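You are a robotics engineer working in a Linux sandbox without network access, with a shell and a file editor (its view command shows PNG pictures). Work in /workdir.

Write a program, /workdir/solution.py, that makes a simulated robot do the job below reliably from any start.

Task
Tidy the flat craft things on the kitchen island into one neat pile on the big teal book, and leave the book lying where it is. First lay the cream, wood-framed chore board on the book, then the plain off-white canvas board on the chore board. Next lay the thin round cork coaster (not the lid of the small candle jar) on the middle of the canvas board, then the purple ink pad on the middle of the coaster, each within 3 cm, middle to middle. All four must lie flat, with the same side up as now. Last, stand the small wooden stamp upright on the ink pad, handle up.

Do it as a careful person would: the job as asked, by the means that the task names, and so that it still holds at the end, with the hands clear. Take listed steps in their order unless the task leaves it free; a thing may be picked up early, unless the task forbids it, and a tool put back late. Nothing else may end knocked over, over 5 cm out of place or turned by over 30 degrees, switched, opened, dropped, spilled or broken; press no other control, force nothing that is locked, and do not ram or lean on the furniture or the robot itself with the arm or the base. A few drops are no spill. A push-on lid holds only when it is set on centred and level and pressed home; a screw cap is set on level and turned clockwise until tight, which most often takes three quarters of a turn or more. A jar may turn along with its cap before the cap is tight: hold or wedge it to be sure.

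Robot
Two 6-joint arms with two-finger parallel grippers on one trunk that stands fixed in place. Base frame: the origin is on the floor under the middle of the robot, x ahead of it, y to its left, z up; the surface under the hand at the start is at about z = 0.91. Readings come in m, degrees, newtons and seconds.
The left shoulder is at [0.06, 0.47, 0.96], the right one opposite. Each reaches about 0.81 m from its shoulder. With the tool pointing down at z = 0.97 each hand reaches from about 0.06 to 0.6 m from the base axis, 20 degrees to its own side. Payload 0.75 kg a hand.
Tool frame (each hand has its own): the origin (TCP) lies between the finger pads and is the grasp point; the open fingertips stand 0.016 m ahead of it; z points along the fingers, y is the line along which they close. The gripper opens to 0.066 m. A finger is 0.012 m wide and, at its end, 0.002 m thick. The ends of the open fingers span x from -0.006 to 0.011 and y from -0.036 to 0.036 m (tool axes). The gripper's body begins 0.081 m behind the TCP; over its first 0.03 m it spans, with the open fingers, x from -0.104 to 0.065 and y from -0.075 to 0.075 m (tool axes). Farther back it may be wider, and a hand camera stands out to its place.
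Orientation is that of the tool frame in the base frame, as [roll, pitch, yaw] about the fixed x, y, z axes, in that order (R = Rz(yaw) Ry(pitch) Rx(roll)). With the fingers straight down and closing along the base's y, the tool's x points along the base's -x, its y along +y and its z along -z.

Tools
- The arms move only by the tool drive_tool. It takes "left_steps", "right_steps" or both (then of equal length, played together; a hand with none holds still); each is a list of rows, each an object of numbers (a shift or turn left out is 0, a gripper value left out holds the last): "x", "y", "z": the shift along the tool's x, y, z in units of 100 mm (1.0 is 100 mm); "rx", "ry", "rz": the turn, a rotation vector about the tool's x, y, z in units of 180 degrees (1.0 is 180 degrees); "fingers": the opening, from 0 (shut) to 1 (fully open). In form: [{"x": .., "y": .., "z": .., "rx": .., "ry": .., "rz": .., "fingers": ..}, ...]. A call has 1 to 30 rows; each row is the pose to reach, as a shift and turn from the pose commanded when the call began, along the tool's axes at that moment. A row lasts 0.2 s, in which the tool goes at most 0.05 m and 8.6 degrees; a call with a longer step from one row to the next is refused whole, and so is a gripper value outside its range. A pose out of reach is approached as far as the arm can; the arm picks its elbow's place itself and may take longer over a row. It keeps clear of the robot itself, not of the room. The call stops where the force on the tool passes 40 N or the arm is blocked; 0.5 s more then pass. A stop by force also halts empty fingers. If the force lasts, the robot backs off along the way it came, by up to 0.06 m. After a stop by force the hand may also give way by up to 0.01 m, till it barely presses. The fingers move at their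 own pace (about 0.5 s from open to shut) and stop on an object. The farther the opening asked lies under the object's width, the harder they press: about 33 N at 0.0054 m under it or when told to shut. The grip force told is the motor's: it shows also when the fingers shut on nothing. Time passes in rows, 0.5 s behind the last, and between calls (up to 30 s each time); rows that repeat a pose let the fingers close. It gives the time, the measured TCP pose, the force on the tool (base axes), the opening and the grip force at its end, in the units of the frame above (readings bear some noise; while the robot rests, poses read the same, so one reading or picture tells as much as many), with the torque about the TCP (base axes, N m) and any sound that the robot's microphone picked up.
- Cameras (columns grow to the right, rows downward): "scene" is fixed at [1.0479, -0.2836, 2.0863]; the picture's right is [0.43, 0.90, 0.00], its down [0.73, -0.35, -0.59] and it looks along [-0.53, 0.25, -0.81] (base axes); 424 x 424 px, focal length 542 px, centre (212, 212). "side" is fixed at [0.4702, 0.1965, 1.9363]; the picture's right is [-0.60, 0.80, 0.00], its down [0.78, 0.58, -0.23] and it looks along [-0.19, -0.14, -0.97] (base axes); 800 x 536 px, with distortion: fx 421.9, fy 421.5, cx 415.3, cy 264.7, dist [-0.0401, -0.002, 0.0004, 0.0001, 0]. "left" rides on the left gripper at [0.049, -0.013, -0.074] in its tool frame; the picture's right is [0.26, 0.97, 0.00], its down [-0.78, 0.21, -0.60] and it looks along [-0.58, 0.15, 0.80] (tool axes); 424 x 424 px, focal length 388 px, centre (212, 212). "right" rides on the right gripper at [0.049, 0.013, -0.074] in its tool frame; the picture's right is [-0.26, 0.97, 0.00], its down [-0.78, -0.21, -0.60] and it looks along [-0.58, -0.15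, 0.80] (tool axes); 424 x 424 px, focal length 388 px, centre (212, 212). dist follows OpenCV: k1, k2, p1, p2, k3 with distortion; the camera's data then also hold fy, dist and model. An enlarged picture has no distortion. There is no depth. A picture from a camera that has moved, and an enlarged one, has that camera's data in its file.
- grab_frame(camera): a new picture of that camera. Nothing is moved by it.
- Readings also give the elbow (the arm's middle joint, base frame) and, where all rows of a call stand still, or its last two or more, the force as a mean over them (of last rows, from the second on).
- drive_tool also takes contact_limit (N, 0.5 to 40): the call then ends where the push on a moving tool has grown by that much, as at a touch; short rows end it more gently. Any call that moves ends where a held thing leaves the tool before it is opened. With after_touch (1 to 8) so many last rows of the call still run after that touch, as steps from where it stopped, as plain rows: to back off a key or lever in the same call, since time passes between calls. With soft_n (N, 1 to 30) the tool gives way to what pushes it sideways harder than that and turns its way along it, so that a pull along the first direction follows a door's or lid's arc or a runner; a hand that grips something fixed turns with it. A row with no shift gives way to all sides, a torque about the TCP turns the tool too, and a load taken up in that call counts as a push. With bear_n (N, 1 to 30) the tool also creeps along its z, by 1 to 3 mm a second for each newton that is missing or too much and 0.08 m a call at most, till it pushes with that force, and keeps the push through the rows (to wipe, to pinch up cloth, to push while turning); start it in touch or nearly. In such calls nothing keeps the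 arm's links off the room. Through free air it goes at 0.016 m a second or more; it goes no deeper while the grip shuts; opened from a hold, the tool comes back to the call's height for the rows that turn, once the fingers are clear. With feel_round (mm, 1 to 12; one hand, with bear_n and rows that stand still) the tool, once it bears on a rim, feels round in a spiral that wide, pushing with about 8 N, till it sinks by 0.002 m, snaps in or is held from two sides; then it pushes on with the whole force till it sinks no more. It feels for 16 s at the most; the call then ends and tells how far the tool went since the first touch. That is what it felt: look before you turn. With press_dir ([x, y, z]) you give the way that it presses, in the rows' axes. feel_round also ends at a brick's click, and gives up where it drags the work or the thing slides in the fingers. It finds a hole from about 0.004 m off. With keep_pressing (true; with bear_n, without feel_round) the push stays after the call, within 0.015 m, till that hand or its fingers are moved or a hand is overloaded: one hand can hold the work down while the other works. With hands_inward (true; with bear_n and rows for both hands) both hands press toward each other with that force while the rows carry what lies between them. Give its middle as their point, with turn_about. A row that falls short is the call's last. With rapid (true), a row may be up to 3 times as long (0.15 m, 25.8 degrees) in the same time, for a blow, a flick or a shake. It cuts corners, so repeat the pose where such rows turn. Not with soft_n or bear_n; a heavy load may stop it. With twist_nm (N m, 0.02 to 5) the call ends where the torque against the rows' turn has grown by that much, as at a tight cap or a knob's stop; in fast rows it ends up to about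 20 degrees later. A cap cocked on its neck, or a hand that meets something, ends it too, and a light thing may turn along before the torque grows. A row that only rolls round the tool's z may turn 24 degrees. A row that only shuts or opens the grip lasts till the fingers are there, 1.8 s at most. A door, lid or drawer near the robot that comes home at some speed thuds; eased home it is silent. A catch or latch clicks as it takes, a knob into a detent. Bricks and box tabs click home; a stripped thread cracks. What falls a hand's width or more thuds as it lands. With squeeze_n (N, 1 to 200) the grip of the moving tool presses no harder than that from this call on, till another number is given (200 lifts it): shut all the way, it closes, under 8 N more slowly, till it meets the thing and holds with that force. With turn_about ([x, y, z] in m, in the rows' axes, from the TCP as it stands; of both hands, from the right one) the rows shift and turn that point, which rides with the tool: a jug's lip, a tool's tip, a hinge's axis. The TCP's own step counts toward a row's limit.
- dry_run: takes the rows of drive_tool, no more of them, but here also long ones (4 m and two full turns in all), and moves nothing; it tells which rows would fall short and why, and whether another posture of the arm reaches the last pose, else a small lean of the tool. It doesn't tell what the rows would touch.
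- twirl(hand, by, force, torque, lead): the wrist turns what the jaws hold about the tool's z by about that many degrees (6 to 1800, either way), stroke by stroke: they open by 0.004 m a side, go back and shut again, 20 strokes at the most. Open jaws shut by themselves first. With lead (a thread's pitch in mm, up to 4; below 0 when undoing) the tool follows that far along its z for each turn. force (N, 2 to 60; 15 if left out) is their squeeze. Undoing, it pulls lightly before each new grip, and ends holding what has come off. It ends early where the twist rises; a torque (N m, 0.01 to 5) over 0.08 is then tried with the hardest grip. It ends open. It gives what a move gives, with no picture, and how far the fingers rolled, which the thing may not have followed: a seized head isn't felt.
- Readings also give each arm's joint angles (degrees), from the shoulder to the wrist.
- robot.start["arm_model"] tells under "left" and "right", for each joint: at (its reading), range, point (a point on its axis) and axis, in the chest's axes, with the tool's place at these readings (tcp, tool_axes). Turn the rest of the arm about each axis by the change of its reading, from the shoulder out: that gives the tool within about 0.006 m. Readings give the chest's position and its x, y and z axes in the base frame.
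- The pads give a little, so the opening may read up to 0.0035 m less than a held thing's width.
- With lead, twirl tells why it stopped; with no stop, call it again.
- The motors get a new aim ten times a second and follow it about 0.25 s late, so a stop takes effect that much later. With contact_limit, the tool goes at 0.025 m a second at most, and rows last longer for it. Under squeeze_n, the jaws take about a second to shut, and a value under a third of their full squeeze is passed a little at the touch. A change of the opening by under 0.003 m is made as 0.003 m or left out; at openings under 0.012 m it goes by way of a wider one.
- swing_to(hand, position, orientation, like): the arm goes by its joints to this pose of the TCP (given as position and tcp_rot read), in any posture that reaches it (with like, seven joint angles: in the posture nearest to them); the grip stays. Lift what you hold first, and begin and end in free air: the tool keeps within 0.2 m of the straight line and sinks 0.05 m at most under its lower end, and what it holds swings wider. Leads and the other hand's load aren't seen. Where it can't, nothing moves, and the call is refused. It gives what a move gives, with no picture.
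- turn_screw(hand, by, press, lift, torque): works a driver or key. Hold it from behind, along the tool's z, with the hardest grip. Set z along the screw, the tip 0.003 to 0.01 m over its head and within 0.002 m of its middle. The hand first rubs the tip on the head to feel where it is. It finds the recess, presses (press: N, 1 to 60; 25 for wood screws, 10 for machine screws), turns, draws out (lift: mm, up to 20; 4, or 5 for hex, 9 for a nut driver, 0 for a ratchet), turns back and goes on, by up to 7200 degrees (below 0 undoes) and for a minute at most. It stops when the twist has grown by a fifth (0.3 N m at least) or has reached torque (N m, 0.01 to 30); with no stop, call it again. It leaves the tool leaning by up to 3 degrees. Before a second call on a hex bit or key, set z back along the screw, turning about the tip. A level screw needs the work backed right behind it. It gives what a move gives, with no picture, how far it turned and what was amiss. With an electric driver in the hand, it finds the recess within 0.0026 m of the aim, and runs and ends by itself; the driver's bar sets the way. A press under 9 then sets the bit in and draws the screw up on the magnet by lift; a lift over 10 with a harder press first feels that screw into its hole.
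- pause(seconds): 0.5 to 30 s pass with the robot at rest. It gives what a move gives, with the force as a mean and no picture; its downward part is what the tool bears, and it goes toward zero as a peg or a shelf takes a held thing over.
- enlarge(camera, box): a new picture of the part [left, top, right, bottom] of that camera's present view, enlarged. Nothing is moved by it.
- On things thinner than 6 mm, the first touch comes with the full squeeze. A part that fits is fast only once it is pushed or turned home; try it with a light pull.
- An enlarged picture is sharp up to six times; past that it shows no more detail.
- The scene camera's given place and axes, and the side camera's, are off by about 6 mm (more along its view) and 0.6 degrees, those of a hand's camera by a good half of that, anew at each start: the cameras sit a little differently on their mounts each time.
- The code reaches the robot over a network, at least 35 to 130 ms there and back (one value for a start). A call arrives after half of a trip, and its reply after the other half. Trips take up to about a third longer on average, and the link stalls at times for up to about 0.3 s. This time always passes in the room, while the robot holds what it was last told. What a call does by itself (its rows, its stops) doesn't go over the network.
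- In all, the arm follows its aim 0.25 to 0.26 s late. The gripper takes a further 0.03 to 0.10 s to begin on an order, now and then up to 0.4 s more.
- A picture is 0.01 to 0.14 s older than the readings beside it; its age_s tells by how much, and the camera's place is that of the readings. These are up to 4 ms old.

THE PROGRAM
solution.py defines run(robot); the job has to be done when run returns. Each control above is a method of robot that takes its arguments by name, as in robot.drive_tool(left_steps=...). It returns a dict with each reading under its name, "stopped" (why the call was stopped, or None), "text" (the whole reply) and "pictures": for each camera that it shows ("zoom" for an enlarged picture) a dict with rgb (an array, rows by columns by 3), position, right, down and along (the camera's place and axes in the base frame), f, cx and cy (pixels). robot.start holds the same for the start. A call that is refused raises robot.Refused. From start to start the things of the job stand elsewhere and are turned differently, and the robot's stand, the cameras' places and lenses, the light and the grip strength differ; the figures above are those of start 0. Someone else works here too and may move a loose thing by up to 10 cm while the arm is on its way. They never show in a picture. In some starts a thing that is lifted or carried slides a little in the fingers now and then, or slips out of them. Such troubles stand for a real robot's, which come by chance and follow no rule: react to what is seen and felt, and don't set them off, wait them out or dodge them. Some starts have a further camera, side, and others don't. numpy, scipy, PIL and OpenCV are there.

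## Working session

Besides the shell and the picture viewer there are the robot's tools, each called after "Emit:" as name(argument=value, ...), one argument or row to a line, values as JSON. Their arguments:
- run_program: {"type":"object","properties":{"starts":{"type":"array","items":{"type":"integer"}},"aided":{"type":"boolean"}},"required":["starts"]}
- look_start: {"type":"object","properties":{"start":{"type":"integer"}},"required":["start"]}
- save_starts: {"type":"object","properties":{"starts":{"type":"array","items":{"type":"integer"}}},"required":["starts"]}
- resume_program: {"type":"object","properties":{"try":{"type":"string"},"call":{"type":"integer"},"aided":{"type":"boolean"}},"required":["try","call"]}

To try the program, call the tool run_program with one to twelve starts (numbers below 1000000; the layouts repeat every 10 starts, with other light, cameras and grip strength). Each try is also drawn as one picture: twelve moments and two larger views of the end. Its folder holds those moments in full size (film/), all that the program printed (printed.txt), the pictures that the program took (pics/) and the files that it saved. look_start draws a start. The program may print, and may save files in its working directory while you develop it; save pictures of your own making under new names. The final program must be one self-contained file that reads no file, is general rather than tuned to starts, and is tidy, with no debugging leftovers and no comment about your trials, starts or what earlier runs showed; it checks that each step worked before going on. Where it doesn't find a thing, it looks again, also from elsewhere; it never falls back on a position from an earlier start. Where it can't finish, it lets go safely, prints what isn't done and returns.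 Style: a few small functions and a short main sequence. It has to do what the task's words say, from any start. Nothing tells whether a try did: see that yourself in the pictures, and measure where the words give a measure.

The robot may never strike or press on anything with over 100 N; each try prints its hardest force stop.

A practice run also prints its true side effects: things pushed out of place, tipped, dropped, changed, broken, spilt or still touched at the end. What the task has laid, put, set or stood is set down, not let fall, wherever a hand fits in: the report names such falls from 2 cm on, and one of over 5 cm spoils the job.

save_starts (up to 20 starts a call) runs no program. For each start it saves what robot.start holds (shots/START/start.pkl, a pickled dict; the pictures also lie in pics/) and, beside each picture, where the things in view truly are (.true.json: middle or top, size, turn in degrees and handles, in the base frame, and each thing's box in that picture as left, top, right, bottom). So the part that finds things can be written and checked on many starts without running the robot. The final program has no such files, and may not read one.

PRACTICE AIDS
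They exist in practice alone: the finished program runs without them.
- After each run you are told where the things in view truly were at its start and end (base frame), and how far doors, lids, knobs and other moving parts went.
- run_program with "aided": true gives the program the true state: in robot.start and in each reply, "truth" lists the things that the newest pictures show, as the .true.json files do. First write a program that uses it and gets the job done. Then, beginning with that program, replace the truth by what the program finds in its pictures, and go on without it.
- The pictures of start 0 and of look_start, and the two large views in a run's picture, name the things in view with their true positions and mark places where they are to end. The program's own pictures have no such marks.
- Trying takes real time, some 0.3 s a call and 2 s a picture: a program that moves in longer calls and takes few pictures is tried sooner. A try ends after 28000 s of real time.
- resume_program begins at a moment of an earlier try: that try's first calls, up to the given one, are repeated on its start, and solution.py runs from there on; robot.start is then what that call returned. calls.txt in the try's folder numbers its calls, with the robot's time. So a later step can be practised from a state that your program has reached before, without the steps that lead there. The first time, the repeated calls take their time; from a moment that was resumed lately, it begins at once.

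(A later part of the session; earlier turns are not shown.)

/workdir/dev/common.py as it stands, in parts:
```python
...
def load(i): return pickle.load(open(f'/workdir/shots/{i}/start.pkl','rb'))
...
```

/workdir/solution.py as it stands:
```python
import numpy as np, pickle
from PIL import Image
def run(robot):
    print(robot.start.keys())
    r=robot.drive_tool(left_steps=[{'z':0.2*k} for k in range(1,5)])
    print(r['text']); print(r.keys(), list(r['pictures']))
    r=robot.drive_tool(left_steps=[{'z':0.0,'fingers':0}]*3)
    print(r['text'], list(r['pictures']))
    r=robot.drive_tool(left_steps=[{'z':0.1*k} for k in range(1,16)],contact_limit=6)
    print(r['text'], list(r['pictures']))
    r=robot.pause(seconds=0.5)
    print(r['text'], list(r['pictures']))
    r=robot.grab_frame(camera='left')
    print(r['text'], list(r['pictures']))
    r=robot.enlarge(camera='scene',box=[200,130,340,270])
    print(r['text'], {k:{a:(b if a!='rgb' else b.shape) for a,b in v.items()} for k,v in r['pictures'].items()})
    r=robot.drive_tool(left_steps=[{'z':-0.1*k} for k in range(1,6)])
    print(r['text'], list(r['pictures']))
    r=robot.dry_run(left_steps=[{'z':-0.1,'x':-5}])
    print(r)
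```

Emit:
run_program(
  starts=[0],
  aided=true,
)

```text
start 0: the program ran to its end; ended at 12 s after 8 calls; force stops 0; side effects: none; picture: runs/002_start0/film.png
truly, at the start (base frame, m): chore board middle [0.344, 0.251, 0.913], turned 88.0 degrees; first atlas book middle [0.415, 0.08, 0.924], turned -179.0 degrees; canvas board middle [0.39, -0.131, 0.912], turned 162.0 degrees; cork coaster middle [0.324, -0.317, 0.913], turned -85.0 degrees; ink pad middle [0.624, 0.292, 0.916], turned 5.0 degrees; chore stamp middle [0.629, 0.12, 0.939], turned -140.0 degrees; cork candle lid middle [0.58, -0.265, 0.968], turned 90.0 degrees; cedar candle middle [0.58, -0.265, 0.935], turned 115.0 degrees
truly, at the end (base frame, m): chore board middle [0.384, 0.281, 0.913], turned 87.0 degrees; first atlas book middle [0.415, 0.08, 0.924], turned -59.0 degrees; canvas board middle [0.39, -0.131, 0.912], turned 162.0 degrees; cork coaster middle [0.324, -0.317, 0.913], turned -85.0 degrees; ink pad middle [0.624, 0.292, 0.916], turned 5.0 degrees; chore stamp middle [0.629, 0.12, 0.939], turned -140.0 degrees; cork candle lid middle [0.58, -0.265, 0.968], turned 90.0 degrees; cedar candle middle [0.58, -0.265, 0.935], turned 115.0 degrees
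rray([ 1.0479, -0.2836,  2.0863]), 'right': array([0.4294, 0.9031, 0.    ]), 'down': array([ 0.728 , -0.3461, -0.5918]), 'along': array([-0.5344,  0.2541, -0.8061]), 'f': 1639.9, 'cx': 36.3, 'cy': 248.3, 'age_s': 0.038, 'rgb': (424, 424, 3)}}
time_s: 11.4
left_position: [0.3107, 0.1693, 0.9732]
left_tcp_rot: [178.4, -1.6, 179.9]
left_ft_force: [-0.4, 1.7, -9.0]
left_ft_torque: [-0.37, -0.15, -0.01]
left_grip_width: 0.0
left_grasp_force: 25.6
left_joint angles: [50.1, 9.5, 0.0, 94.6, 0.2, 78.1, 49.9]
left_elbow: [0.1299, 0.387, 1.246]
right_position: [0.2798, -0.0791, 1.1184]
right_tcp_rot: [-179.5, -0.3, -179.9]
right_ft_force: [3.8, 7.6, 7.3]
right_ft_torque: [-0.33, 0.13, -0.05]
right_grip_width: 0.0659
right_grasp_force: 0.1
right_joint angles: [60.6, 22.2, 0.0, 47.8, 0.1, 110.6, 60.5]
right_elbow: [0.143, -0.3231, 1.215]
left joints allow a turn about the tool's z of: [220.0, -120.0]
chest position: [0.0001, -0.0, 0.96]
chest axes: [[1.0, 0.0, 0.0], [0.0, 1.0, 0.0], [0.0, 0.0, 1.0]] []
{'stopped': None, 'text': 'left hand would fall short: row 1 (row 1: the arm is stretched; short by 0.282 m and 0.0 degrees; no clear posture reaches the last pose from here)', 'left hand would fall short': 'row 1 (row 1: the arm is stretched; short by 0.282 m and 0.0 degrees; no clear posture reaches the last pose from here)', 'truth': [{'name': 'chore board', 'centre': [0.384, 0.281, 0.913], 'size': [0.14, 0.2, 0.006], 'yaw': 87.0, 'tilt': 0, 'foot_top_z': [0.91, 0.916]}, {'name': 'first atlas book', 'centre': [0.415, 0.08, 0.924], 'size': [0.028, 0.17, 0.27], 'yaw': -59.0, 'tilt': 90, 'foot_top_z': [0.91, 0.938]}, {'name': 'canvas board', 'centre': [0.39, -0.131, 0.912], 'size': [0.21, 0.148, 0.004], 'yaw': 162.0, 'tilt': 0, 'foot_top_z': [0.91, 0.914]}, {'name': 'cork coaster', 'centre':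 [0.324, -0.317, 0.913], 'size': [0.096, 0.096, 0.006], 'yaw': -85.0, 'tilt': 0, 'foot_top_z': [0.91, 0.916]}, {'name': 'ink pad', 'centre': [0.624, 0.292, 0.916], 'size': [0.08, 0.056, 0.012], 'yaw': 5.0, 'tilt': 0, 'foot_top_z': [0.91, 0.922]}, {'name': 'chore stamp', 'centre': [0.629, 0.12, 0.939], 'size': [0.044, 0.024, 0.058], 'yaw': -140.0, 'tilt': 0, 'foot_top_z': [0.91, 0.968]}, {'name': 'cork candle lid', 'centre': [0.58, -0.265, 0.968], 'size': [0.067, 0.067, 0.02], 'yaw': 90.0, 'tilt': 0, 'foot_top_z': [0.957, 0.978]}, {'name': 'cedar candle', 'centre': [0.58, -0.265, 0.935], 'size': [0.07, 0.07, 0.05], 'yaw': 115.0, 'tilt': 0, 'foot_top_z': [0.91, 0.96]}], 'pictures': {}}
```

```bash
cd /workdir; ls runs/002_start0 runs/002_start0/*/; cat runs/002_start0/calls.txt | cut -c1-200; grep -v '^right\|^chest' runs/002_start0/printed.txt | cut -c1-420 | head -90
```

```text
runs/002_start0:
calls.txt
film
film.png
pics
printed.txt
solution.py

runs/002_start0/film/:
00_0s.png
01_0s.png
02_0s.png
03_9s.png
04_9s.png
05_9s.png
06_9s.png
07_9s.png
08_9s.png
09_12s.png
10_12s.png
11_12s.png

runs/002_start0/pics/:
000_left.json
000_left.png
000_right.json
000_right.png
000_scene.json
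000_scene.png
000_side.json
000_side.png
006_left.json
006_left.png
007_zoom.json
007_zoom.png
1 1.4 s drive_tool
2 3.0 s drive_tool
3 8.5 s drive_tool
4 9.6 s pause
5 9.7 s grab_frame
6 9.8 s enlarge
7 11.4 s drive_tool
8 11.5 s dry_run
dict_keys(['stopped', 'text', 'time_s', 'left_position', 'left_tcp_rot', 'left_ft_force', 'left_ft_torque', 'left_grip_width', 'left_grasp_force', 'left_joint angles', 'left_elbow', 'right_position', 'right_tcp_rot', 'right_ft_force', 'right_ft_torque', 'right_grip_width', 'right_grasp_force', 'right_joint angles', 'right_elbow', 'chest position', 'chest axes', 'truth', 'pictures', 'arm_model'])
time_s: 1.4
left_position: [0.3136, 0.1658, 1.0335]
left_tcp_rot: [178.7, -1.2, 180.0]
left_ft_force: [12.0, -13.3, 5.0]
left_ft_torque: [0.3, 0.17, 0.02]
left_grip_width: 0.0659
left_grasp_force: 0.1
left_joint angles: [50.1, 8.4, 0.0, 84.5, 0.1, 88.9, 50.1]
left_elbow: [0.126, 0.391, 1.248]
left joints allow a turn about the tool's z of: [220.0, -120.0]
dict_keys(['stopped', 'text', 'time_s', 'left_position', 'left_tcp_rot', 'left_ft_force', 'left_ft_torque', 'left_grip_width', 'left_grasp_force', 'left_joint angles', 'left_elbow', 'right_position', 'right_tcp_rot', 'right_ft_force', 'right_ft_torque', 'right_grip_width', 'right_grasp_force', 'right_joint angles', 'right_elbow', "left joints allow a turn about the tool's z of", 'chest position', 'chest axes', 'truth
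time_s: 3.0
left_position: [0.3135, 0.1662, 1.0328]
left_tcp_rot: [178.9, -1.1, 180.0]
left_ft_force: [10.4, -13.2, 4.1]
left_mean force: [10.56, -13.41, 5.2]
left_ft_torque: [0.33, 0.2, 0.03]
left_grip_width: 0.0
left_grasp_force: 25.7
left_joint angles: [50.1, 8.2, 0.0, 84.9, 0.1, 88.5, 50.1]
left_elbow: [0.125, 0.392, 1.2489]
left joints allow a turn about the tool's z of: [220.0, -120.0]
time_s: 8.5
left_position: [0.311, 0.1701, 0.9345]
left_tcp_rot: [179.7, -0.3, 179.9]
left_ft_force: [-7.5, 10.0, -3.5]
left_ft_torque: [-0.26, -0.31, -0.07]
left_grip_width: 0.0
left_grasp_force: 25.3
left_joint angles: [50.0, 10.5, 0.0, 101.0, 0.1, 68.9, 49.8]
left_elbow: [0.1329, 0.383, 1.2439]
left joints allow a turn about the tool's z of: [220.0, -120.0]
stopped in row 13 (left hand): the force on the tool changed by as much as was asked; the commanded pose now lies on the row's line, as far along as the tool got []
time_s: 9.6
left_position: [0.3104, 0.17, 0.9358]
left_tcp_rot: [179.7, -0.5, 179.9]
left_ft_force: [-9.6, 11.0, -3.5]
left_mean force: [-6.91, 8.55, -2.5]
left_ft_torque: [-0.21, -0.33, -0.01]
left_grip_width: 0.0
left_grasp_force: 25.0
left_joint angles: [50.0, 10.5, 0.0, 100.7, 0.2, 69.4, 49.8]
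left_elbow: [0.1329, 0.383, 1.2439]
taken ['left']
3.03 times; it has an f, cx and cy of its own {'zoom': {'position': array([ 1.0479, -0.2836,  2.0863]), 'right': array([0.4294, 0.9031, 0.    ]), 'down': array([ 0.728 , -0.3461, -0.5918]), 'along': array([-0.5344,  0.2541, -0.8061]), 'f': 1639.9, 'cx': 36.3, 'cy': 248.3, 'age_s': 0.038, 'rgb': (424, 424, 3)}}
time_s: 11.4
left_position: [0.3107, 0.1693, 0.9732]
left_tcp_rot: [178.4, -1.6, 179.9]
left_ft_force: [-0.4, 1.7, -9.0]
left_ft_torque: [-0.37, -0.15, -0.01]
left_grip_width: 0.0
left_grasp_force: 25.6
left_joint angles: [50.1, 9.5, 0.0, 94.6, 0.2, 78.1, 49.9]
left_elbow: [0.1299, 0.387, 1.246]
left joints allow a turn about the tool's z of: [220.0, -120.0]
{'stopped': None, 'text': 'left hand would fall short: row 1 (row 1: the arm is stretched; short by 0.282 m and 0.0 degrees; no clear posture reaches the last pose from here)', 'left hand would fall short': 'row 1 (row 1: the arm is stretched; short by 0.282 m and 0.0 degrees; no clear posture reaches the last pose from here)', 'truth': [{'name': 'chore board', 'centre': [0.384, 0.281, 0.913], 'size': [0.14, 0.2, 0.0
```

View /workdir/runs/002_start0/film.png

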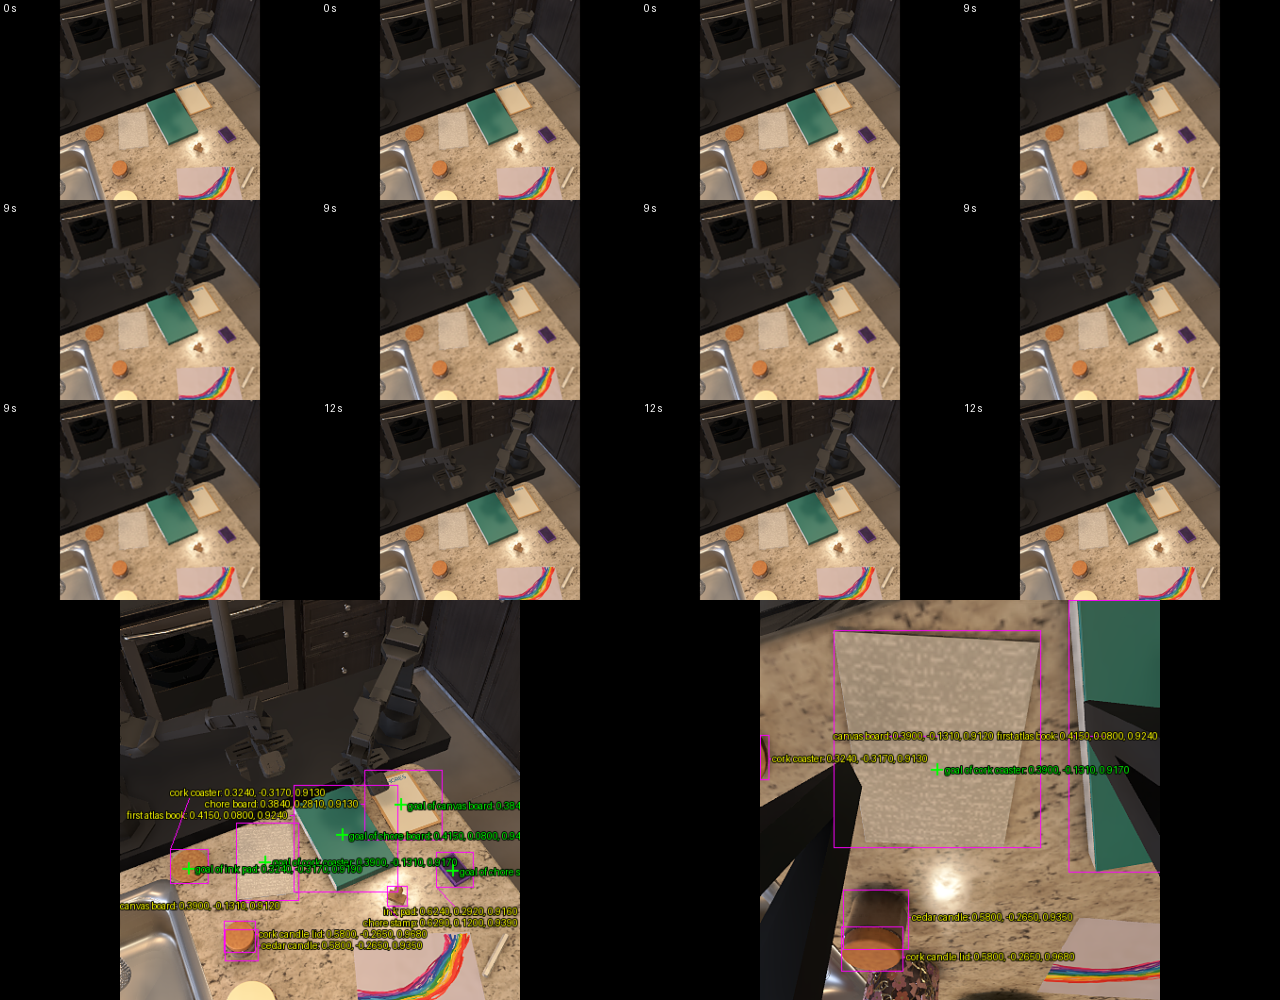

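```bash
cd /workdir; cat > dev/lib0.py <<'E'
import numpy as np, pickle, cv2
from scipy.spatial.transform import Rotation as Rot
from scipy.optimize import least_squares
JOINTS=[0,1,3,4,5,6]
def pose(p,R):
    T=np.eye(4); T[:3,:3]=R; T[:3,3]=p; return T
def rot(v): return Rot.from_rotvec(v).as_matrix()
def tool_rot(yaw,tilt,roll=0):
    """tool pointing along yaw, tilt below the horizontal; roll 0: closing axis level, camera on the near side"""
    return Rot.from_euler('ZYZ',[yaw,90+tilt,roll],degrees=True).as_matrix()
class Kin:
    def __init__(s,start,side):
        m=start['arm_model'][side]; c=np.array(start['chest position'])
        s.q0=np.radians(m['at'])[JOINTS]; s.lim=np.radians(m['range'])[JOINTS]
        s.pt=np.array(m['point'])[JOINTS]+c; a=np.array(m['axis'])[JOINTS]; s.ax=a/np.linalg.norm(a,axis=1)[:,None]
        s.T0=pose(np.array(m['tcp'])+c,Rot.from_matrix(np.array(m['tool_axes']).T).as_matrix())
    def fk(s,q,jac=False):
        Rs=rot(s.ax*(q-s.q0)[:,None]); T=np.eye(4); A=[];P=[]
        for R,p,a in zip(Rs,s.pt,s.ax):
            A.append(T[:3,:3]@a); P.append(T[:3,:3]@p+T[:3,3])
            T=T@pose(p-R@p,R)
        T=T@s.T0
        if not jac: return T
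        A=np.array(A);P=np.array(P)
        return T,np.vstack([np.cross(A,T[:3,3]-P).T,A.T]),A,P
    def ik(s,T,q):
        q=q.copy()
        for _ in range(60):
            F,J,_,_=s.fk(q,True)
            e=np.r_[T[:3,3]-F[:3,3],Rot.from_matrix(T[:3,:3]@F[:3,:3].T).as_rotvec()]
            if np.abs(e).max()<1e-5: break
            d=J.T@np.linalg.solve(J@J.T+1e-4*np.eye(6),e)
            q=np.clip(q+d*min(1,0.3/np.abs(d).max()),s.lim[:,0],s.lim[:,1])
        return q,np.abs(e).max()
def measured(r,side): return pose(r[side+'_position'],Rot.from_euler('xyz',r[side+'_tcp_rot'],degrees=True).as_matrix())
def joints(r,side): return np.radians(r[side+'_joint angles'])[JOINTS]
def row(T0,T,**k):
    D=np.linalg.inv(T0)@T; v=Rot.from_matrix(D[:3,:3]).as_rotvec()/np.pi; p=D[:3,3]*10
    return dict(x=p[0],y=p[1],z=p[2],rx=v[0],ry=v[1],rz=v[2],**k)
def line(A,B,step=0.03,turn=7):
    v=Rot.from_matrix(B[:3,:3]@A[:3,:3].T).as_rotvec(); d=B[:3,3]-A[:3,3]
    n=int(max(1,np.ceil(np.linalg.norm(d)/step),np.ceil(np.degrees(np.linalg.norm(v))/turn)))
    return [pose(A[:3,3]+d*k/n,rot(v*k/n)@A[:3,:3]) for k in range(1,n+1)]
class Hand:
    def __init__(s,robot,side,log):
        s.robot,s.side,s.log=robot,side,log; s.r=robot.start; s.cmd=measured(s.r,side); s.kin=Kin(robot.start,side) if 'arm_model' in robot.start else None
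    def rec(s,r,what):
        s.r=r; s.log.append((what,s.side,s.cmd.copy(),{k:v for k,v in r.items() if k!='text'})); return r
    def swing(s,T,like=None):
        k={} if like is None else dict(like=[float(x) for x in np.insert(np.degrees(like),2,0)])
        r=s.robot.swing_to(hand=s.side,position=T[:3,3].tolist(),orientation=Rot.from_matrix(T[:3,:3]).as_euler('xyz',degrees=True).tolist(),**k)
        s.cmd=T.copy(); return s.rec(r,'swing')
    def play(s,Ts,fingers=None,**k):
        fs=[fingers]*len(Ts) if np.ndim(fingers)==0 else fingers
        for i in range(0,len(Ts),30):
            rows=[row(s.cmd,T,**({} if f is None else dict(fingers=float(f)))) for T,f in zip(Ts[i:i+30],fs[i:i+30])]
            r=s.robot.drive_tool(**{s.side+'_steps':rows},**k)
            end=Ts[i:i+30][-1]
            if r['stopped']:
                d=end[:3,3]-s.cmd[:3,3]; n=np.linalg.norm(d)
                if n>1e-6: d/=n; s.cmd=s.cmd.copy(); s.cmd[:3,3]+=d*((measured(r,s.side)[:3,3]-s.cmd[:3,3])@d)
                print('  stopped:',r['stopped'][:150])
                return s.rec(r,'stop')
            s.cmd=end.copy(); s.rec(r,'drive')
        return r
    def go(s,T,fingers=None,step=0.03,**k): return s.play(line(s.cmd,T,step),fingers,**k)
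    def shift(s,d,fingers=None,step=0.03,**k): return s.go(pose(s.cmd[:3,3]+d,s.cmd[:3,:3]),fingers,step,**k)
    def grab(s,cam=None): return s.rec(s.robot.grab_frame(camera=cam or s.side),'grab')
    def show(s,t=''):
        r=s.r;d=s.side; print(t,'t',r.get('time_s'),'cmd',s.cmd[:3,3].round(4),'pos',r[d+'_position'],'F',r[d+'_ft_force'],'w',r[d+'_grip_width'],'q',r[d+'_joint angles'])
def project(p,P):
    P=np.asarray(P,float)-p['position']
    x=P@p['right']; y=P@p['down']; z=P@p['along']
    x=x/z; y=y/z
    if 'dist' in p:
        k1,k2,p1,p2,k3=p['dist']; r2=x*x+y*y
        k=1+k1*r2+k2*r2*r2+k3*r2**3
        x,y=x*k+2*p1*x*y+p2*(r2+2*x*x), y*k+p1*(r2+2*y*y)+2*p2*x*y
    return np.stack([p['f']*x+p['cx'],p.get('fy',p['f'])*y+p['cy']],-1)
def zoom(robot,cam,P,rad,log=None):
    p=robot.start['pictures'][cam]; c=project(p,P); h=rad*p['f']/((np.array(P)-p['position'])@p['along'])
    H,W=p['rgb'].shape[:2]; c=np.clip(c,h,[W-h,H-h])
    r=robot.enlarge(camera=cam,box=[float(x) for x in np.r_[c-h,c+h]])
    if log is not None: log.append(('zoom',cam,None,r))
    return r
E
cat > dev/exp1.py <<'E'
def run(robot):
    log=[]; rng=np.random.default_rng(1)
    H={s:Hand(robot,s,log) for s in('left','right')}
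    H['left'].swing(pose([0.25,0.5,1.2],tool_rot(0,90))); H['right'].swing(pose([0.25,-0.5,1.2],tool_rot(0,90)))
    for cam in ('scene','side'):
        for P in ([0.42,0.25,0.91],[0.42,-0.2,0.91],[0.7,0.2,0.91],[0.7,-0.15,0.91]): zoom(robot,cam,P,0.24,log)
    for side,sg in(('left',1),('right',-1)):
        h=H[side]
        P=[(0.35,0.3,1.08,0,90,0),(0.45,0.1,1.08,-40,80,0),(0.3,0.05,1.05,0,90,0),(0.5,0.3,1.05,20,75,0),(0.55,0.25,1.1,-20,60,0),(0.42,0.25,1.1,-90,80,0),
           (0.4,0.0,1.1,40,80,0),(0.32,0.2,1.12,0,60,30),(0.3,0.2,1.08,0,40,60),(0.28,0.2,1.06,0,30,90),(0.26,0.1,1.04,0,25,90),(0.32,0.05,1.06,-30,25,90),(0.26,0.25,1.02,10,20,90),(0.3,0.2,1.08,0,50,45),
           (0.33,0.2,1.1,0,80,0),(0.3,0.2,1.1,0,50,-45),(0.28,0.25,1.06,0,30,-90),(0.28,0.1,1.04,-20,25,-90),(0.3,0.2,1.1,0,50,-45),(0.35,0.3,1.08,0,90,0)]
        for x,y,z,a,t,ro in P:
            T=pose([x,y*sg,z],tool_rot(a*sg,t,ro*sg))
            d=robot.dry_run(**{side+'_steps':[row(h.cmd,T)]})
            if 'short' in d['text']: print('skip',x,y,z,a,t,ro,d['text']); continue
            h.go(T); h.show(); h.grab()
            if ro==90 and t==25 and a==0: zoom(robot,'scene',T[:3,3]-0.05*T[:3,2],0.13,log)
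        h.swing(pose([0.25,0.5*sg,1.2],tool_rot(0,90)))
    pickle.dump((robot.start,log),open('log.pkl','wb'))
E
cat dev/lib0.py dev/exp1.py > solution.py; python3 -c "
import sys; sys.path.insert(0,'dev')
from lib0 import *
print(tool_rot(0,90).round(2)); print(tool_rot(0,15,90).round(2))
s=pickle.load(open('shots/0/start.pkl','rb'))
for side in('left','right'):
    k=Kin(s,side); print(k.fk(joints(s,side)).round(4)); print(measured(s,side).round(4))
"
```

```text
[[-1.  0.  0.]
 [ 0.  1.  0.]
 [-0.  0. -1.]]
[[-0.    0.26  0.97]
 [ 1.    0.    0.  ]
 [-0.    0.97 -0.26]]
[[-1.000e+00 -3.000e-04 -9.500e-03  3.125e-01]
 [-4.000e-04  1.000e+00  9.700e-03  1.677e-01]
 [ 9.500e-03  9.700e-03 -9.999e-01  1.119e+00]
 [ 0.000e+00  0.000e+00  0.000e+00  1.000e+00]]
[[-1.      0.0018 -0.0087  0.3122]
 [ 0.0017  1.      0.0087  0.1672]
 [ 0.0087  0.0087 -0.9999  1.1186]
 [ 0.      0.      0.      1.    ]]
[[-1.0000e+00 -1.1000e-03 -5.1000e-03  2.8000e-01]
 [-1.0000e-03  9.9990e-01 -1.0700e-02 -7.9900e-02]
 [ 5.1000e-03 -1.0700e-02 -9.9990e-01  1.1186e+00]
 [ 0.0000e+00  0.0000e+00  0.0000e+00  1.0000e+00]]
[[-1.     -0.0018 -0.0052  0.2796]
 [-0.0017  0.9999 -0.0105 -0.0796]
 [ 0.0052 -0.0105 -0.9999  1.1186]
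 [ 0.      0.      0.      1.    ]]
```

Emit:
run_program(
  starts=[0,3,8],
  aided=true,
)

```text
start 0: the program ran to its end; ended at 87 s after 122 calls; force stops 0; side effects: none; picture: runs/003_start0/film.png
truly, at the start (base frame, m): chore board middle [0.344, 0.251, 0.913], turned 88.0 degrees; first atlas book middle [0.415, 0.08, 0.924], turned -179.0 degrees; canvas board middle [0.39, -0.131, 0.912], turned 162.0 degrees; cork coaster middle [0.324, -0.317, 0.913], turned -85.0 degrees; ink pad middle [0.624, 0.292, 0.916], turned 5.0 degrees; chore stamp middle [0.629, 0.12, 0.939], turned -140.0 degrees; cork candle lid middle [0.58, -0.265, 0.968], turned 90.0 degrees; cedar candle middle [0.58, -0.265, 0.935], turned 115.0 degrees
truly, at the end (base frame, m): chore board middle [0.344, 0.251, 0.913], turned 88.0 degrees; first atlas book middle [0.415, 0.08, 0.924], turned -179.0 degrees; canvas board middle [0.39, -0.131, 0.912], turned 162.0 degrees; cork coaster middle [0.324, -0.317, 0.913], turned -85.0 degrees; ink pad middle [0.624, 0.292, 0.916], turned 5.0 degrees; chore stamp middle [0.629, 0.12, 0.939], turned -140.0 degrees
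 -0.2, 99.4, 59.8]
 t 55.7 cmd [ 0.5  -0.3   1.05] pos [0.497, -0.2977, 1.0337] F [-7.6, -4.1, -6.6] w 0.0659 q [25.9, 16.1, 0.0, 74.7, -10.6, 81.3, 46.5]
 t 57.9 cmd [ 0.55 -0.25  1.1 ] pos [0.5467, -0.2507, 1.0915] F [-19.2, -7.7, -8.2] w 0.0659 q [25.3, 16.3, 0.0, 66.9, -2.8, 68.5, 5.6]
 t 60.9 cmd [ 0.42 -0.25  1.1 ] pos [0.4276, -0.2484, 1.0832] F [19.7, 8.6, 6.9] w 0.0659 q [27.0, 12.1, 0.0, 70.3, 8.9, 94.7, -61.3]
skip 0.4 0.0 1.1 40 80 0 right hand would fall short: row 1 (row 1: the arm is stretched; short by 0.074 m and 38.0 degrees; no clear posture reaches the last pose from here)
 t 64.1 cmd [ 0.32 -0.2   1.12] pos [0.3228, -0.1957, 1.1094] F [8.7, 11.6, 6.5] w 0.0659 q [59.1, -6.8, 0.0, 93.1, -25.5, 79.7, 30.2]
 t 66.1 cmd [ 0.3  -0.2   1.08] pos [0.3005, -0.1977, 1.0698] F [5.1, 14.8, 4.1] w 0.0659 q [72.0, -11.5, 0.0, 113.9, -50.4, 69.8, 27.0]
 t 67.9 cmd [ 0.28 -0.2   1.06] pos [0.2803, -0.1986, 1.0556] F [3.5, 8.0, 2.6] w 0.0659 q [79.9, -11.7, 0.0, 122.8, -63.3, 71.5, 13.7]
 t 69.6 cmd [ 0.26 -0.1   1.04] pos [0.2605, -0.1032, 1.034] F [0.6, -14.7, -2.0] w 0.0659 q [86.8, 7.5, 0.0, 107.9, -67.3, 77.0, 21.1]
 t 71.7 cmd [ 0.32 -0.05  1.06] pos [0.3196, -0.0463, 1.0413] F [2.9, 17.6, -0.5] w 0.0659 q [73.0, 3.8, 0.0, 110.7, -77.3, 39.6, 5.5]
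 t 74.1 cmd [ 0.26 -0.25  1.02] pos [0.2592, -0.2468, 1.0133] F [4.3, 13.3, -4.1] w 0.0659 q [86.7, -7.6, 0.0, 135.1, -69.7, 83.1, 35.8]
 t 76.5 cmd [ 0.3  -0.2   1.08] pos [0.2981, -0.2004, 1.0647] F [-2.0, 1.1, -7.4] w 0.0659 q [67.9, -10.9, 0.0, 109.8, -39.1, 71.1, 31.6]
 t 79.0 cmd [ 0.33 -0.2   1.1 ] pos [0.3281, -0.2011, 1.0951] F [-10.2, -10.8, -10.1] w 0.0659 q [49.1, 0.0, 0.0, 83.8, -7.6, 90.1, 48.1]
 t 81.5 cmd [ 0.3 -0.2  1.1] pos [0.3015, -0.1955, 1.0892] F [8.3, 14.0, 3.8] w 0.0659 q [67.3, -10.9, 0.0, 105.0, -37.6, 73.6, 118.5]
skip 0.28 0.25 1.06 0 30 -90 right hand would fall short: row 1 (row 1: joint 6 at its end (1 is at the shoulder); short by 0.015 m and 10.0 degrees; another posture of the arm reaches the last pose)
skip 0.28 0.1 1.04 -20 25 -90 right hand would fall short: row 1 (row 1: joint 6 at its end (1 is at the shoulder); short by 0.027 m and 10.0 degrees; another posture of the arm reaches the last pose)
 t 82.7 cmd [ 0.3 -0.2  1.1] pos [0.3012, -0.1955, 1.0896] F [7.6, 13.8, 4.5] w 0.0659 q [67.5, -10.9, 0.0, 105.1, -37.9, 73.7, 118.9]
 t 85.3 cmd [ 0.35 -0.3   1.08] pos [0.3474, -0.3003, 1.0761] F [-13.0, -6.9, -9.9] w 0.0659 q [30.7, -4.5, 0.0, 92.2, -0.2, 92.7, 30.7]

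start 3: the program ran to its end; ended at 88 s after 122 calls; force stops 0; side effects: none; picture: runs/003_start3/film.png
truly, at the start (base frame, m): chore board middle [0.407, 0.263, 0.913], turned 74.0 degrees; first atlas book middle [0.465, 0.03, 0.924], turned -179.0 degrees; canvas board middle [0.446, -0.152, 0.912], turned -2.0 degrees; cork coaster middle [0.382, -0.343, 0.913], turned -135.0 degrees; ink pad middle [0.579, 0.233, 0.916], turned 91.0 degrees; chore stamp middle [0.694, 0.081, 0.939], turned 142.0 degrees; cork candle lid middle [0.63, -0.315, 0.968], turned 90.0 degrees
truly, at the end (base frame, m): chore board middle [0.407, 0.263, 0.913], turned 74.0 degrees; first atlas book middle [0.465, 0.03, 0.924], turned -179.0 degrees; canvas board middle [0.446, -0.152, 0.912], turned -2.0 degrees; cork coaster middle [0.382, -0.343, 0.913], turned -135.0 degrees; ink pad middle [0.579, 0.233, 0.916], turned 91.0 degrees; chore stamp middle [0.694, 0.081, 0.939], turned 142.0 degrees
truly, parts that move: gadget drawer slides from 0 (shut) to 420 (open) mm: 0 at the start, 0 to 0 on the way, 0 at the end
6, 0.0, 99.2, 59.8]
 t 56.6 cmd [ 0.5  -0.3   1.05] pos [0.4969, -0.2971, 1.0403] F [-11.4, -4.8, -6.0] w 0.0661 q [26.1, 15.8, 0.0, 73.8, -10.7, 81.9, 46.5]
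 t 58.9 cmd [ 0.55 -0.25  1.1 ] pos [0.5468, -0.2491, 1.0902] F [-16.0, -6.3, -6.7] w 0.0661 q [25.4, 16.5, 0.0, 66.8, -2.9, 68.5, 6.0]
 t 61.9 cmd [ 0.42 -0.25  1.1 ] pos [0.4258, -0.2486, 1.0846] F [12.7, 7.0, 2.4] w 0.0661 q [27.1, 11.8, 0.0, 70.5, 8.9, 94.9, -61.1]
skip 0.4 0.0 1.1 40 80 0 right hand would fall short: row 1 (row 1: the arm is stretched; short by 0.074 m and 38.0 degrees; no clear posture reaches the last pose from here)
 t 65.0 cmd [ 0.32 -0.2   1.12] pos [0.3214, -0.1965, 1.1099] F [8.3, 10.9, 5.9] w 0.0661 q [59.2, -7.1, 0.0, 93.3, -25.5, 79.7, 30.0]
 t 67.0 cmd [ 0.3  -0.2   1.08] pos [0.3002, -0.1971, 1.0715] F [4.8, 12.1, 3.1] w 0.0661 q [72.1, -11.6, 0.0, 113.7, -50.5, 69.9, 27.0]
 t 69.0 cmd [ 0.28 -0.2   1.06] pos [0.2799, -0.1992, 1.054] F [2.8, 6.8, 3.2] w 0.0661 q [80.0, -11.7, 0.0, 123.2, -63.6, 71.5, 14.0]
 t 70.6 cmd [ 0.26 -0.1   1.04] pos [0.2596, -0.1045, 1.0333] F [1.6, -12.4, -2.0] w 0.0661 q [87.0, 7.4, 0.0, 108.4, -67.5, 77.1, 21.4]
 t 72.7 cmd [ 0.32 -0.05  1.06] pos [0.3198, -0.0474, 1.0427] F [4.2, 15.3, -1.3] w 0.0661 q [72.8, 3.5, 0.0, 110.9, -77.4, 39.3, 6.0]
 t 75.2 cmd [ 0.26 -0.25  1.02] pos [0.2589, -0.2468, 1.0141] F [2.1, 11.5, -2.5] w 0.0661 q [86.9, -7.8, 0.0, 135.3, -69.8, 83.2, 36.1]
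 t 77.6 cmd [ 0.3  -0.2   1.08] pos [0.299, -0.2002, 1.0679] F [-2.5, -0.4, -5.7] w 0.0661 q [67.9, -11.0, 0.0, 109.4, -39.2, 71.3, 31.4]
 t 80.0 cmd [ 0.33 -0.2   1.1 ] pos [0.3284, -0.1997, 1.0941] F [-9.1, -11.2, -8.4] w 0.0661 q [49.2, 0.4, 0.0, 83.6, -7.7, 90.2, 48.1]
 t 82.5 cmd [ 0.3 -0.2  1.1] pos [0.3013, -0.1964, 1.0905] F [6.1, 11.9, 4.2] w 0.0661 q [67.2, -11.2, 0.0, 105.0, -37.5, 73.5, 118.7]
skip 0.28 0.25 1.06 0 30 -90 right hand would fall short: row 1 (row 1: joint 6 at its end (1 is at the shoulder); short by 0.015 m and 10.0 degrees; another posture of the arm reaches the last pose)
skip 0.28 0.1 1.04 -20 25 -90 right hand would fall short: row 1 (row 1: joint 6 at its end (1 is at the shoulder); short by 0.027 m and 10.0 degrees; another posture of the arm reaches the last pose)
 t 83.8 cmd [ 0.3 -0.2  1.1] pos [0.3014, -0.1966, 1.0904] F [6.4, 11.7, 4.0] w 0.0661 q [67.3, -11.2, 0.0, 105.2, -37.7, 73.5, 118.8]
 t 86.5 cmd [ 0.35 -0.3   1.08] pos [0.3482, -0.3002, 1.0752] F [-11.7, -6.2, -8.6] w 0.0661 q [30.5, -4.5, 0.0, 92.4, 0.0, 92.5, 30.6]

start 8: the program ran to its end; ended at 81 s after 122 calls; force stops 0; side effects: none; picture: runs/003_start8/film.png
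truly, at the start (base frame, m): chore board middle [0.418, 0.302, 0.913], turned -29.0 degrees; first atlas book middle [0.415, 0.08, 0.924], turned -179.0 degrees; canvas board middle [0.372, -0.107, 0.912], turned 180.0 degrees; cork coaster middle [0.419, -0.309, 0.913], turned 84.0 degrees; ink pad middle [0.619, 0.329, 0.916], turned -38.0 degrees; chore stamp middle [0.575, 0.242, 0.939], turned 96.0 degrees; cork candle lid middle [0.58, -0.265, 0.968], turned 90.0 degrees; cedar candle middle [0.58, -0.265, 0.935], turned 115.0 degrees
truly, at the end (base frame, m): chore board middle [0.418, 0.302, 0.913], turned -29.0 degrees; first atlas book middle [0.415, 0.08, 0.924], turned -179.0 degrees; canvas board middle [0.372, -0.107, 0.912], turned 180.0 degrees; cork coaster middle [0.419, -0.309, 0.913], turned 84.0 degrees; ink pad middle [0.619, 0.329, 0.916], turned -38.0 degrees; chore stamp middle [0.575, 0.242, 0.939], turned 96.0 degrees
4.6, 0.0, 98.9, 59.8]
 t 52.0 cmd [ 0.5  -0.3   1.05] pos [0.4975, -0.3, 1.0342] F [-10.3, -3.8, -7.0] w 0.066 q [25.6, 16.0, 0.0, 74.6, -10.5, 81.4, 46.1]
 t 54.3 cmd [ 0.55 -0.25  1.1 ] pos [0.5479, -0.2499, 1.0911] F [-8.1, -2.9, -1.0] w 0.066 q [25.3, 16.4, 0.0, 66.9, -2.9, 68.2, 5.7]
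 t 57.3 cmd [ 0.42 -0.25  1.1 ] pos [0.4258, -0.2482, 1.084] F [13.0, 7.2, 2.8] w 0.066 q [27.1, 11.8, 0.0, 70.5, 8.9, 94.8, -61.5]
skip 0.4 0.0 1.1 40 80 0 right hand would fall short: row 1 (row 1: joint 3 at its end (1 is at the shoulder); short by 0.075 m and 38.0 degrees; no clear posture reaches the last pose from here)
 t 60.0 cmd [ 0.32 -0.2   1.12] pos [0.3223, -0.1961, 1.1109] F [7.8, 9.2, 4.1] w 0.066 q [59.1, -6.9, 0.0, 92.9, -25.4, 79.8, 29.9]
 t 61.9 cmd [ 0.3  -0.2   1.08] pos [0.3011, -0.1974, 1.0699] F [4.5, 14.6, 4.7] w 0.066 q [72.0, -11.4, 0.0, 113.8, -50.6, 69.8, 27.2]
 t 63.6 cmd [ 0.28 -0.2   1.06] pos [0.28, -0.198, 1.0554] F [3.6, 8.2, 4.3] w 0.066 q [79.9, -11.7, 0.0, 122.7, -63.2, 71.4, 13.8]
 t 65.0 cmd [ 0.26 -0.1   1.04] pos [0.2581, -0.1038, 1.0348] F [0.2, -14.4, -2.7] w 0.066 q [87.2, 7.4, 0.0, 108.0, -67.2, 77.5, 21.0]
 t 66.8 cmd [ 0.32 -0.05  1.06] pos [0.3188, -0.0475, 1.0421] F [2.9, 16.3, 0.0] w 0.066 q [73.0, 3.6, 0.0, 110.9, -77.2, 39.7, 5.5]
 t 69.0 cmd [ 0.26 -0.25  1.02] pos [0.2611, -0.2468, 1.0145] F [4.1, 13.6, -2.5] w 0.066 q [86.4, -7.8, 0.0, 135.2, -70.2, 82.9, 36.0]
 t 71.3 cmd [ 0.3  -0.2   1.08] pos [0.2984, -0.2013, 1.0663] F [-1.8, 1.1, -7.9] w 0.066 q [67.8, -11.1, 0.0, 109.6, -39.0, 71.3, 31.2]
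 t 73.7 cmd [ 0.33 -0.2   1.1 ] pos [0.3282, -0.2001, 1.094] F [-9.7, -11.7, -10.8] w 0.066 q [49.2, 0.1, 0.0, 84.0, -7.7, 89.8, 48.0]
 t 76.0 cmd [ 0.3 -0.2  1.1] pos [0.3011, -0.196, 1.0913] F [7.2, 12.8, 4.1] w 0.066 q [67.4, -11.2, 0.0, 105.0, -37.6, 73.6, 118.6]
skip 0.28 0.25 1.06 0 30 -90 right hand would fall short: row 1 (row 1: joint 6 at its end (1 is at the shoulder); short by 0.015 m and 10.0 degrees; another posture of the arm reaches the last pose)
skip 0.28 0.1 1.04 -20 25 -90 right hand would fall short: row 1 (row 1: joint 6 at its end (1 is at the shoulder); short by 0.027 m and 10.0 degrees; another posture of the arm reaches the last pose)
 t 76.9 cmd [ 0.3 -0.2  1.1] pos [0.3011, -0.1961, 1.0915] F [7.6, 12.4, 5.0] w 0.066 q [67.5, -11.3, 0.0, 105.0, -37.9, 73.6, 118.8]
 t 79.4 cmd [ 0.35 -0.3   1.08] pos [0.3475, -0.3015, 1.0758] F [-12.4, -7.4, -9.6] w 0.066 q [30.5, -4.7, 0.0, 92.5, -0.2, 92.6, 30.8]
```

```bash
cd /workdir; ls runs/003_start0 | head; cat > dev/sheet.py <<'E'
import sys, glob
from PIL import Image, ImageDraw
out=sys.argv[1]; cols=int(sys.argv[2]); sz=int(sys.argv[3]); fs=sys.argv[4:]
W=Image.new('RGB',(sz*cols,sz*((len(fs)+cols-1)//cols)))
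for i,f in enumerate(fs):
    im=Image.open(f).convert('RGB'); im.thumbnail((sz,sz)); im=im.point(lambda v:255*(v/255)**0.8)
    ImageDraw.Draw(im).text((3,3),f.split('/')[-1][:-4],fill=(255,255,0)); W.paste(im,(sz*(i%cols),sz*(i//cols)))
W.save(out)
E
python3 dev/sheet.py dev/o.png 6 260 $(ls runs/003_start3/pics/*_left.png) $(ls runs/003_start3/pics/*_zoom.png | tail -4)
```

```text
calls.txt
film
film.png
log.pkl
pics
printed.txt
solution.py
```

View /workdir/dev/o.png

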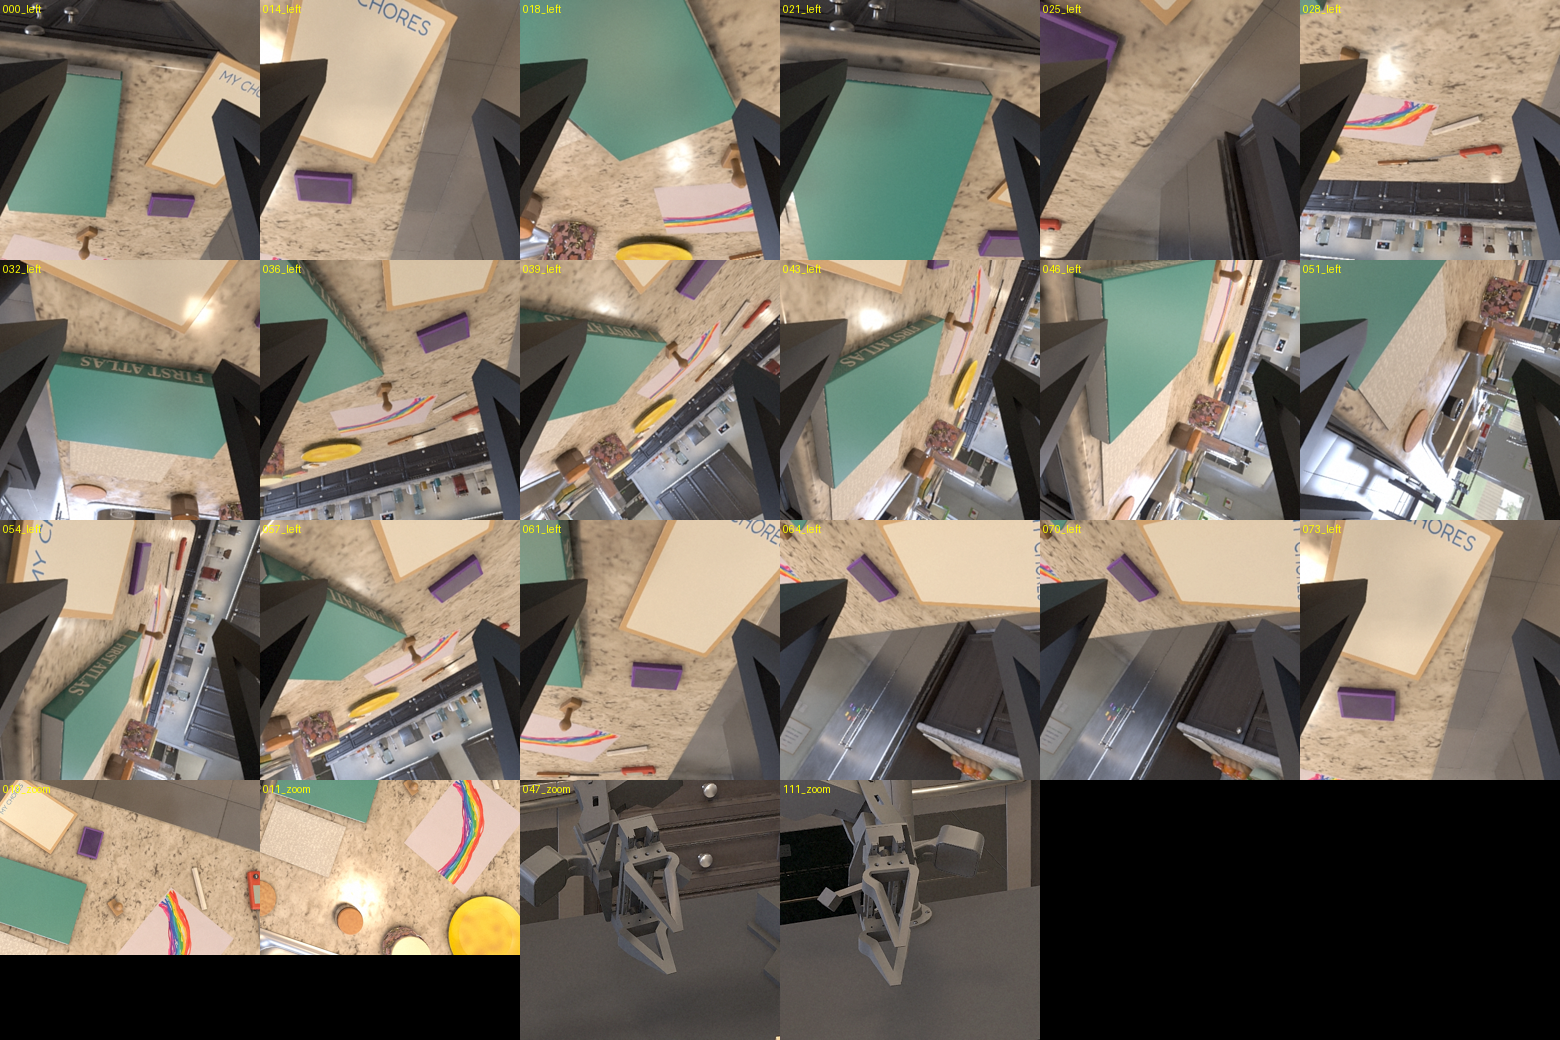

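```bash
cd /workdir; python3 - <<'E'
from PIL import Image
import glob
fs=sorted(glob.glob('runs/003_start3/pics/*_zoom.png'))[-2:]+sorted(glob.glob('runs/003_start8/pics/*_zoom.png'))[-2:]
W=Image.new('RGB',(1400,700))
for i,f in enumerate(fs[:1]+fs[3:]):
    W.paste(Image.open(f).convert('RGB').resize((700,700),Image.LANCZOS).point(lambda v:min(255,330*(v/255)**0.8)),(700*i,0))
W.save('dev/o.png')
E
```

```text
(no output)
```

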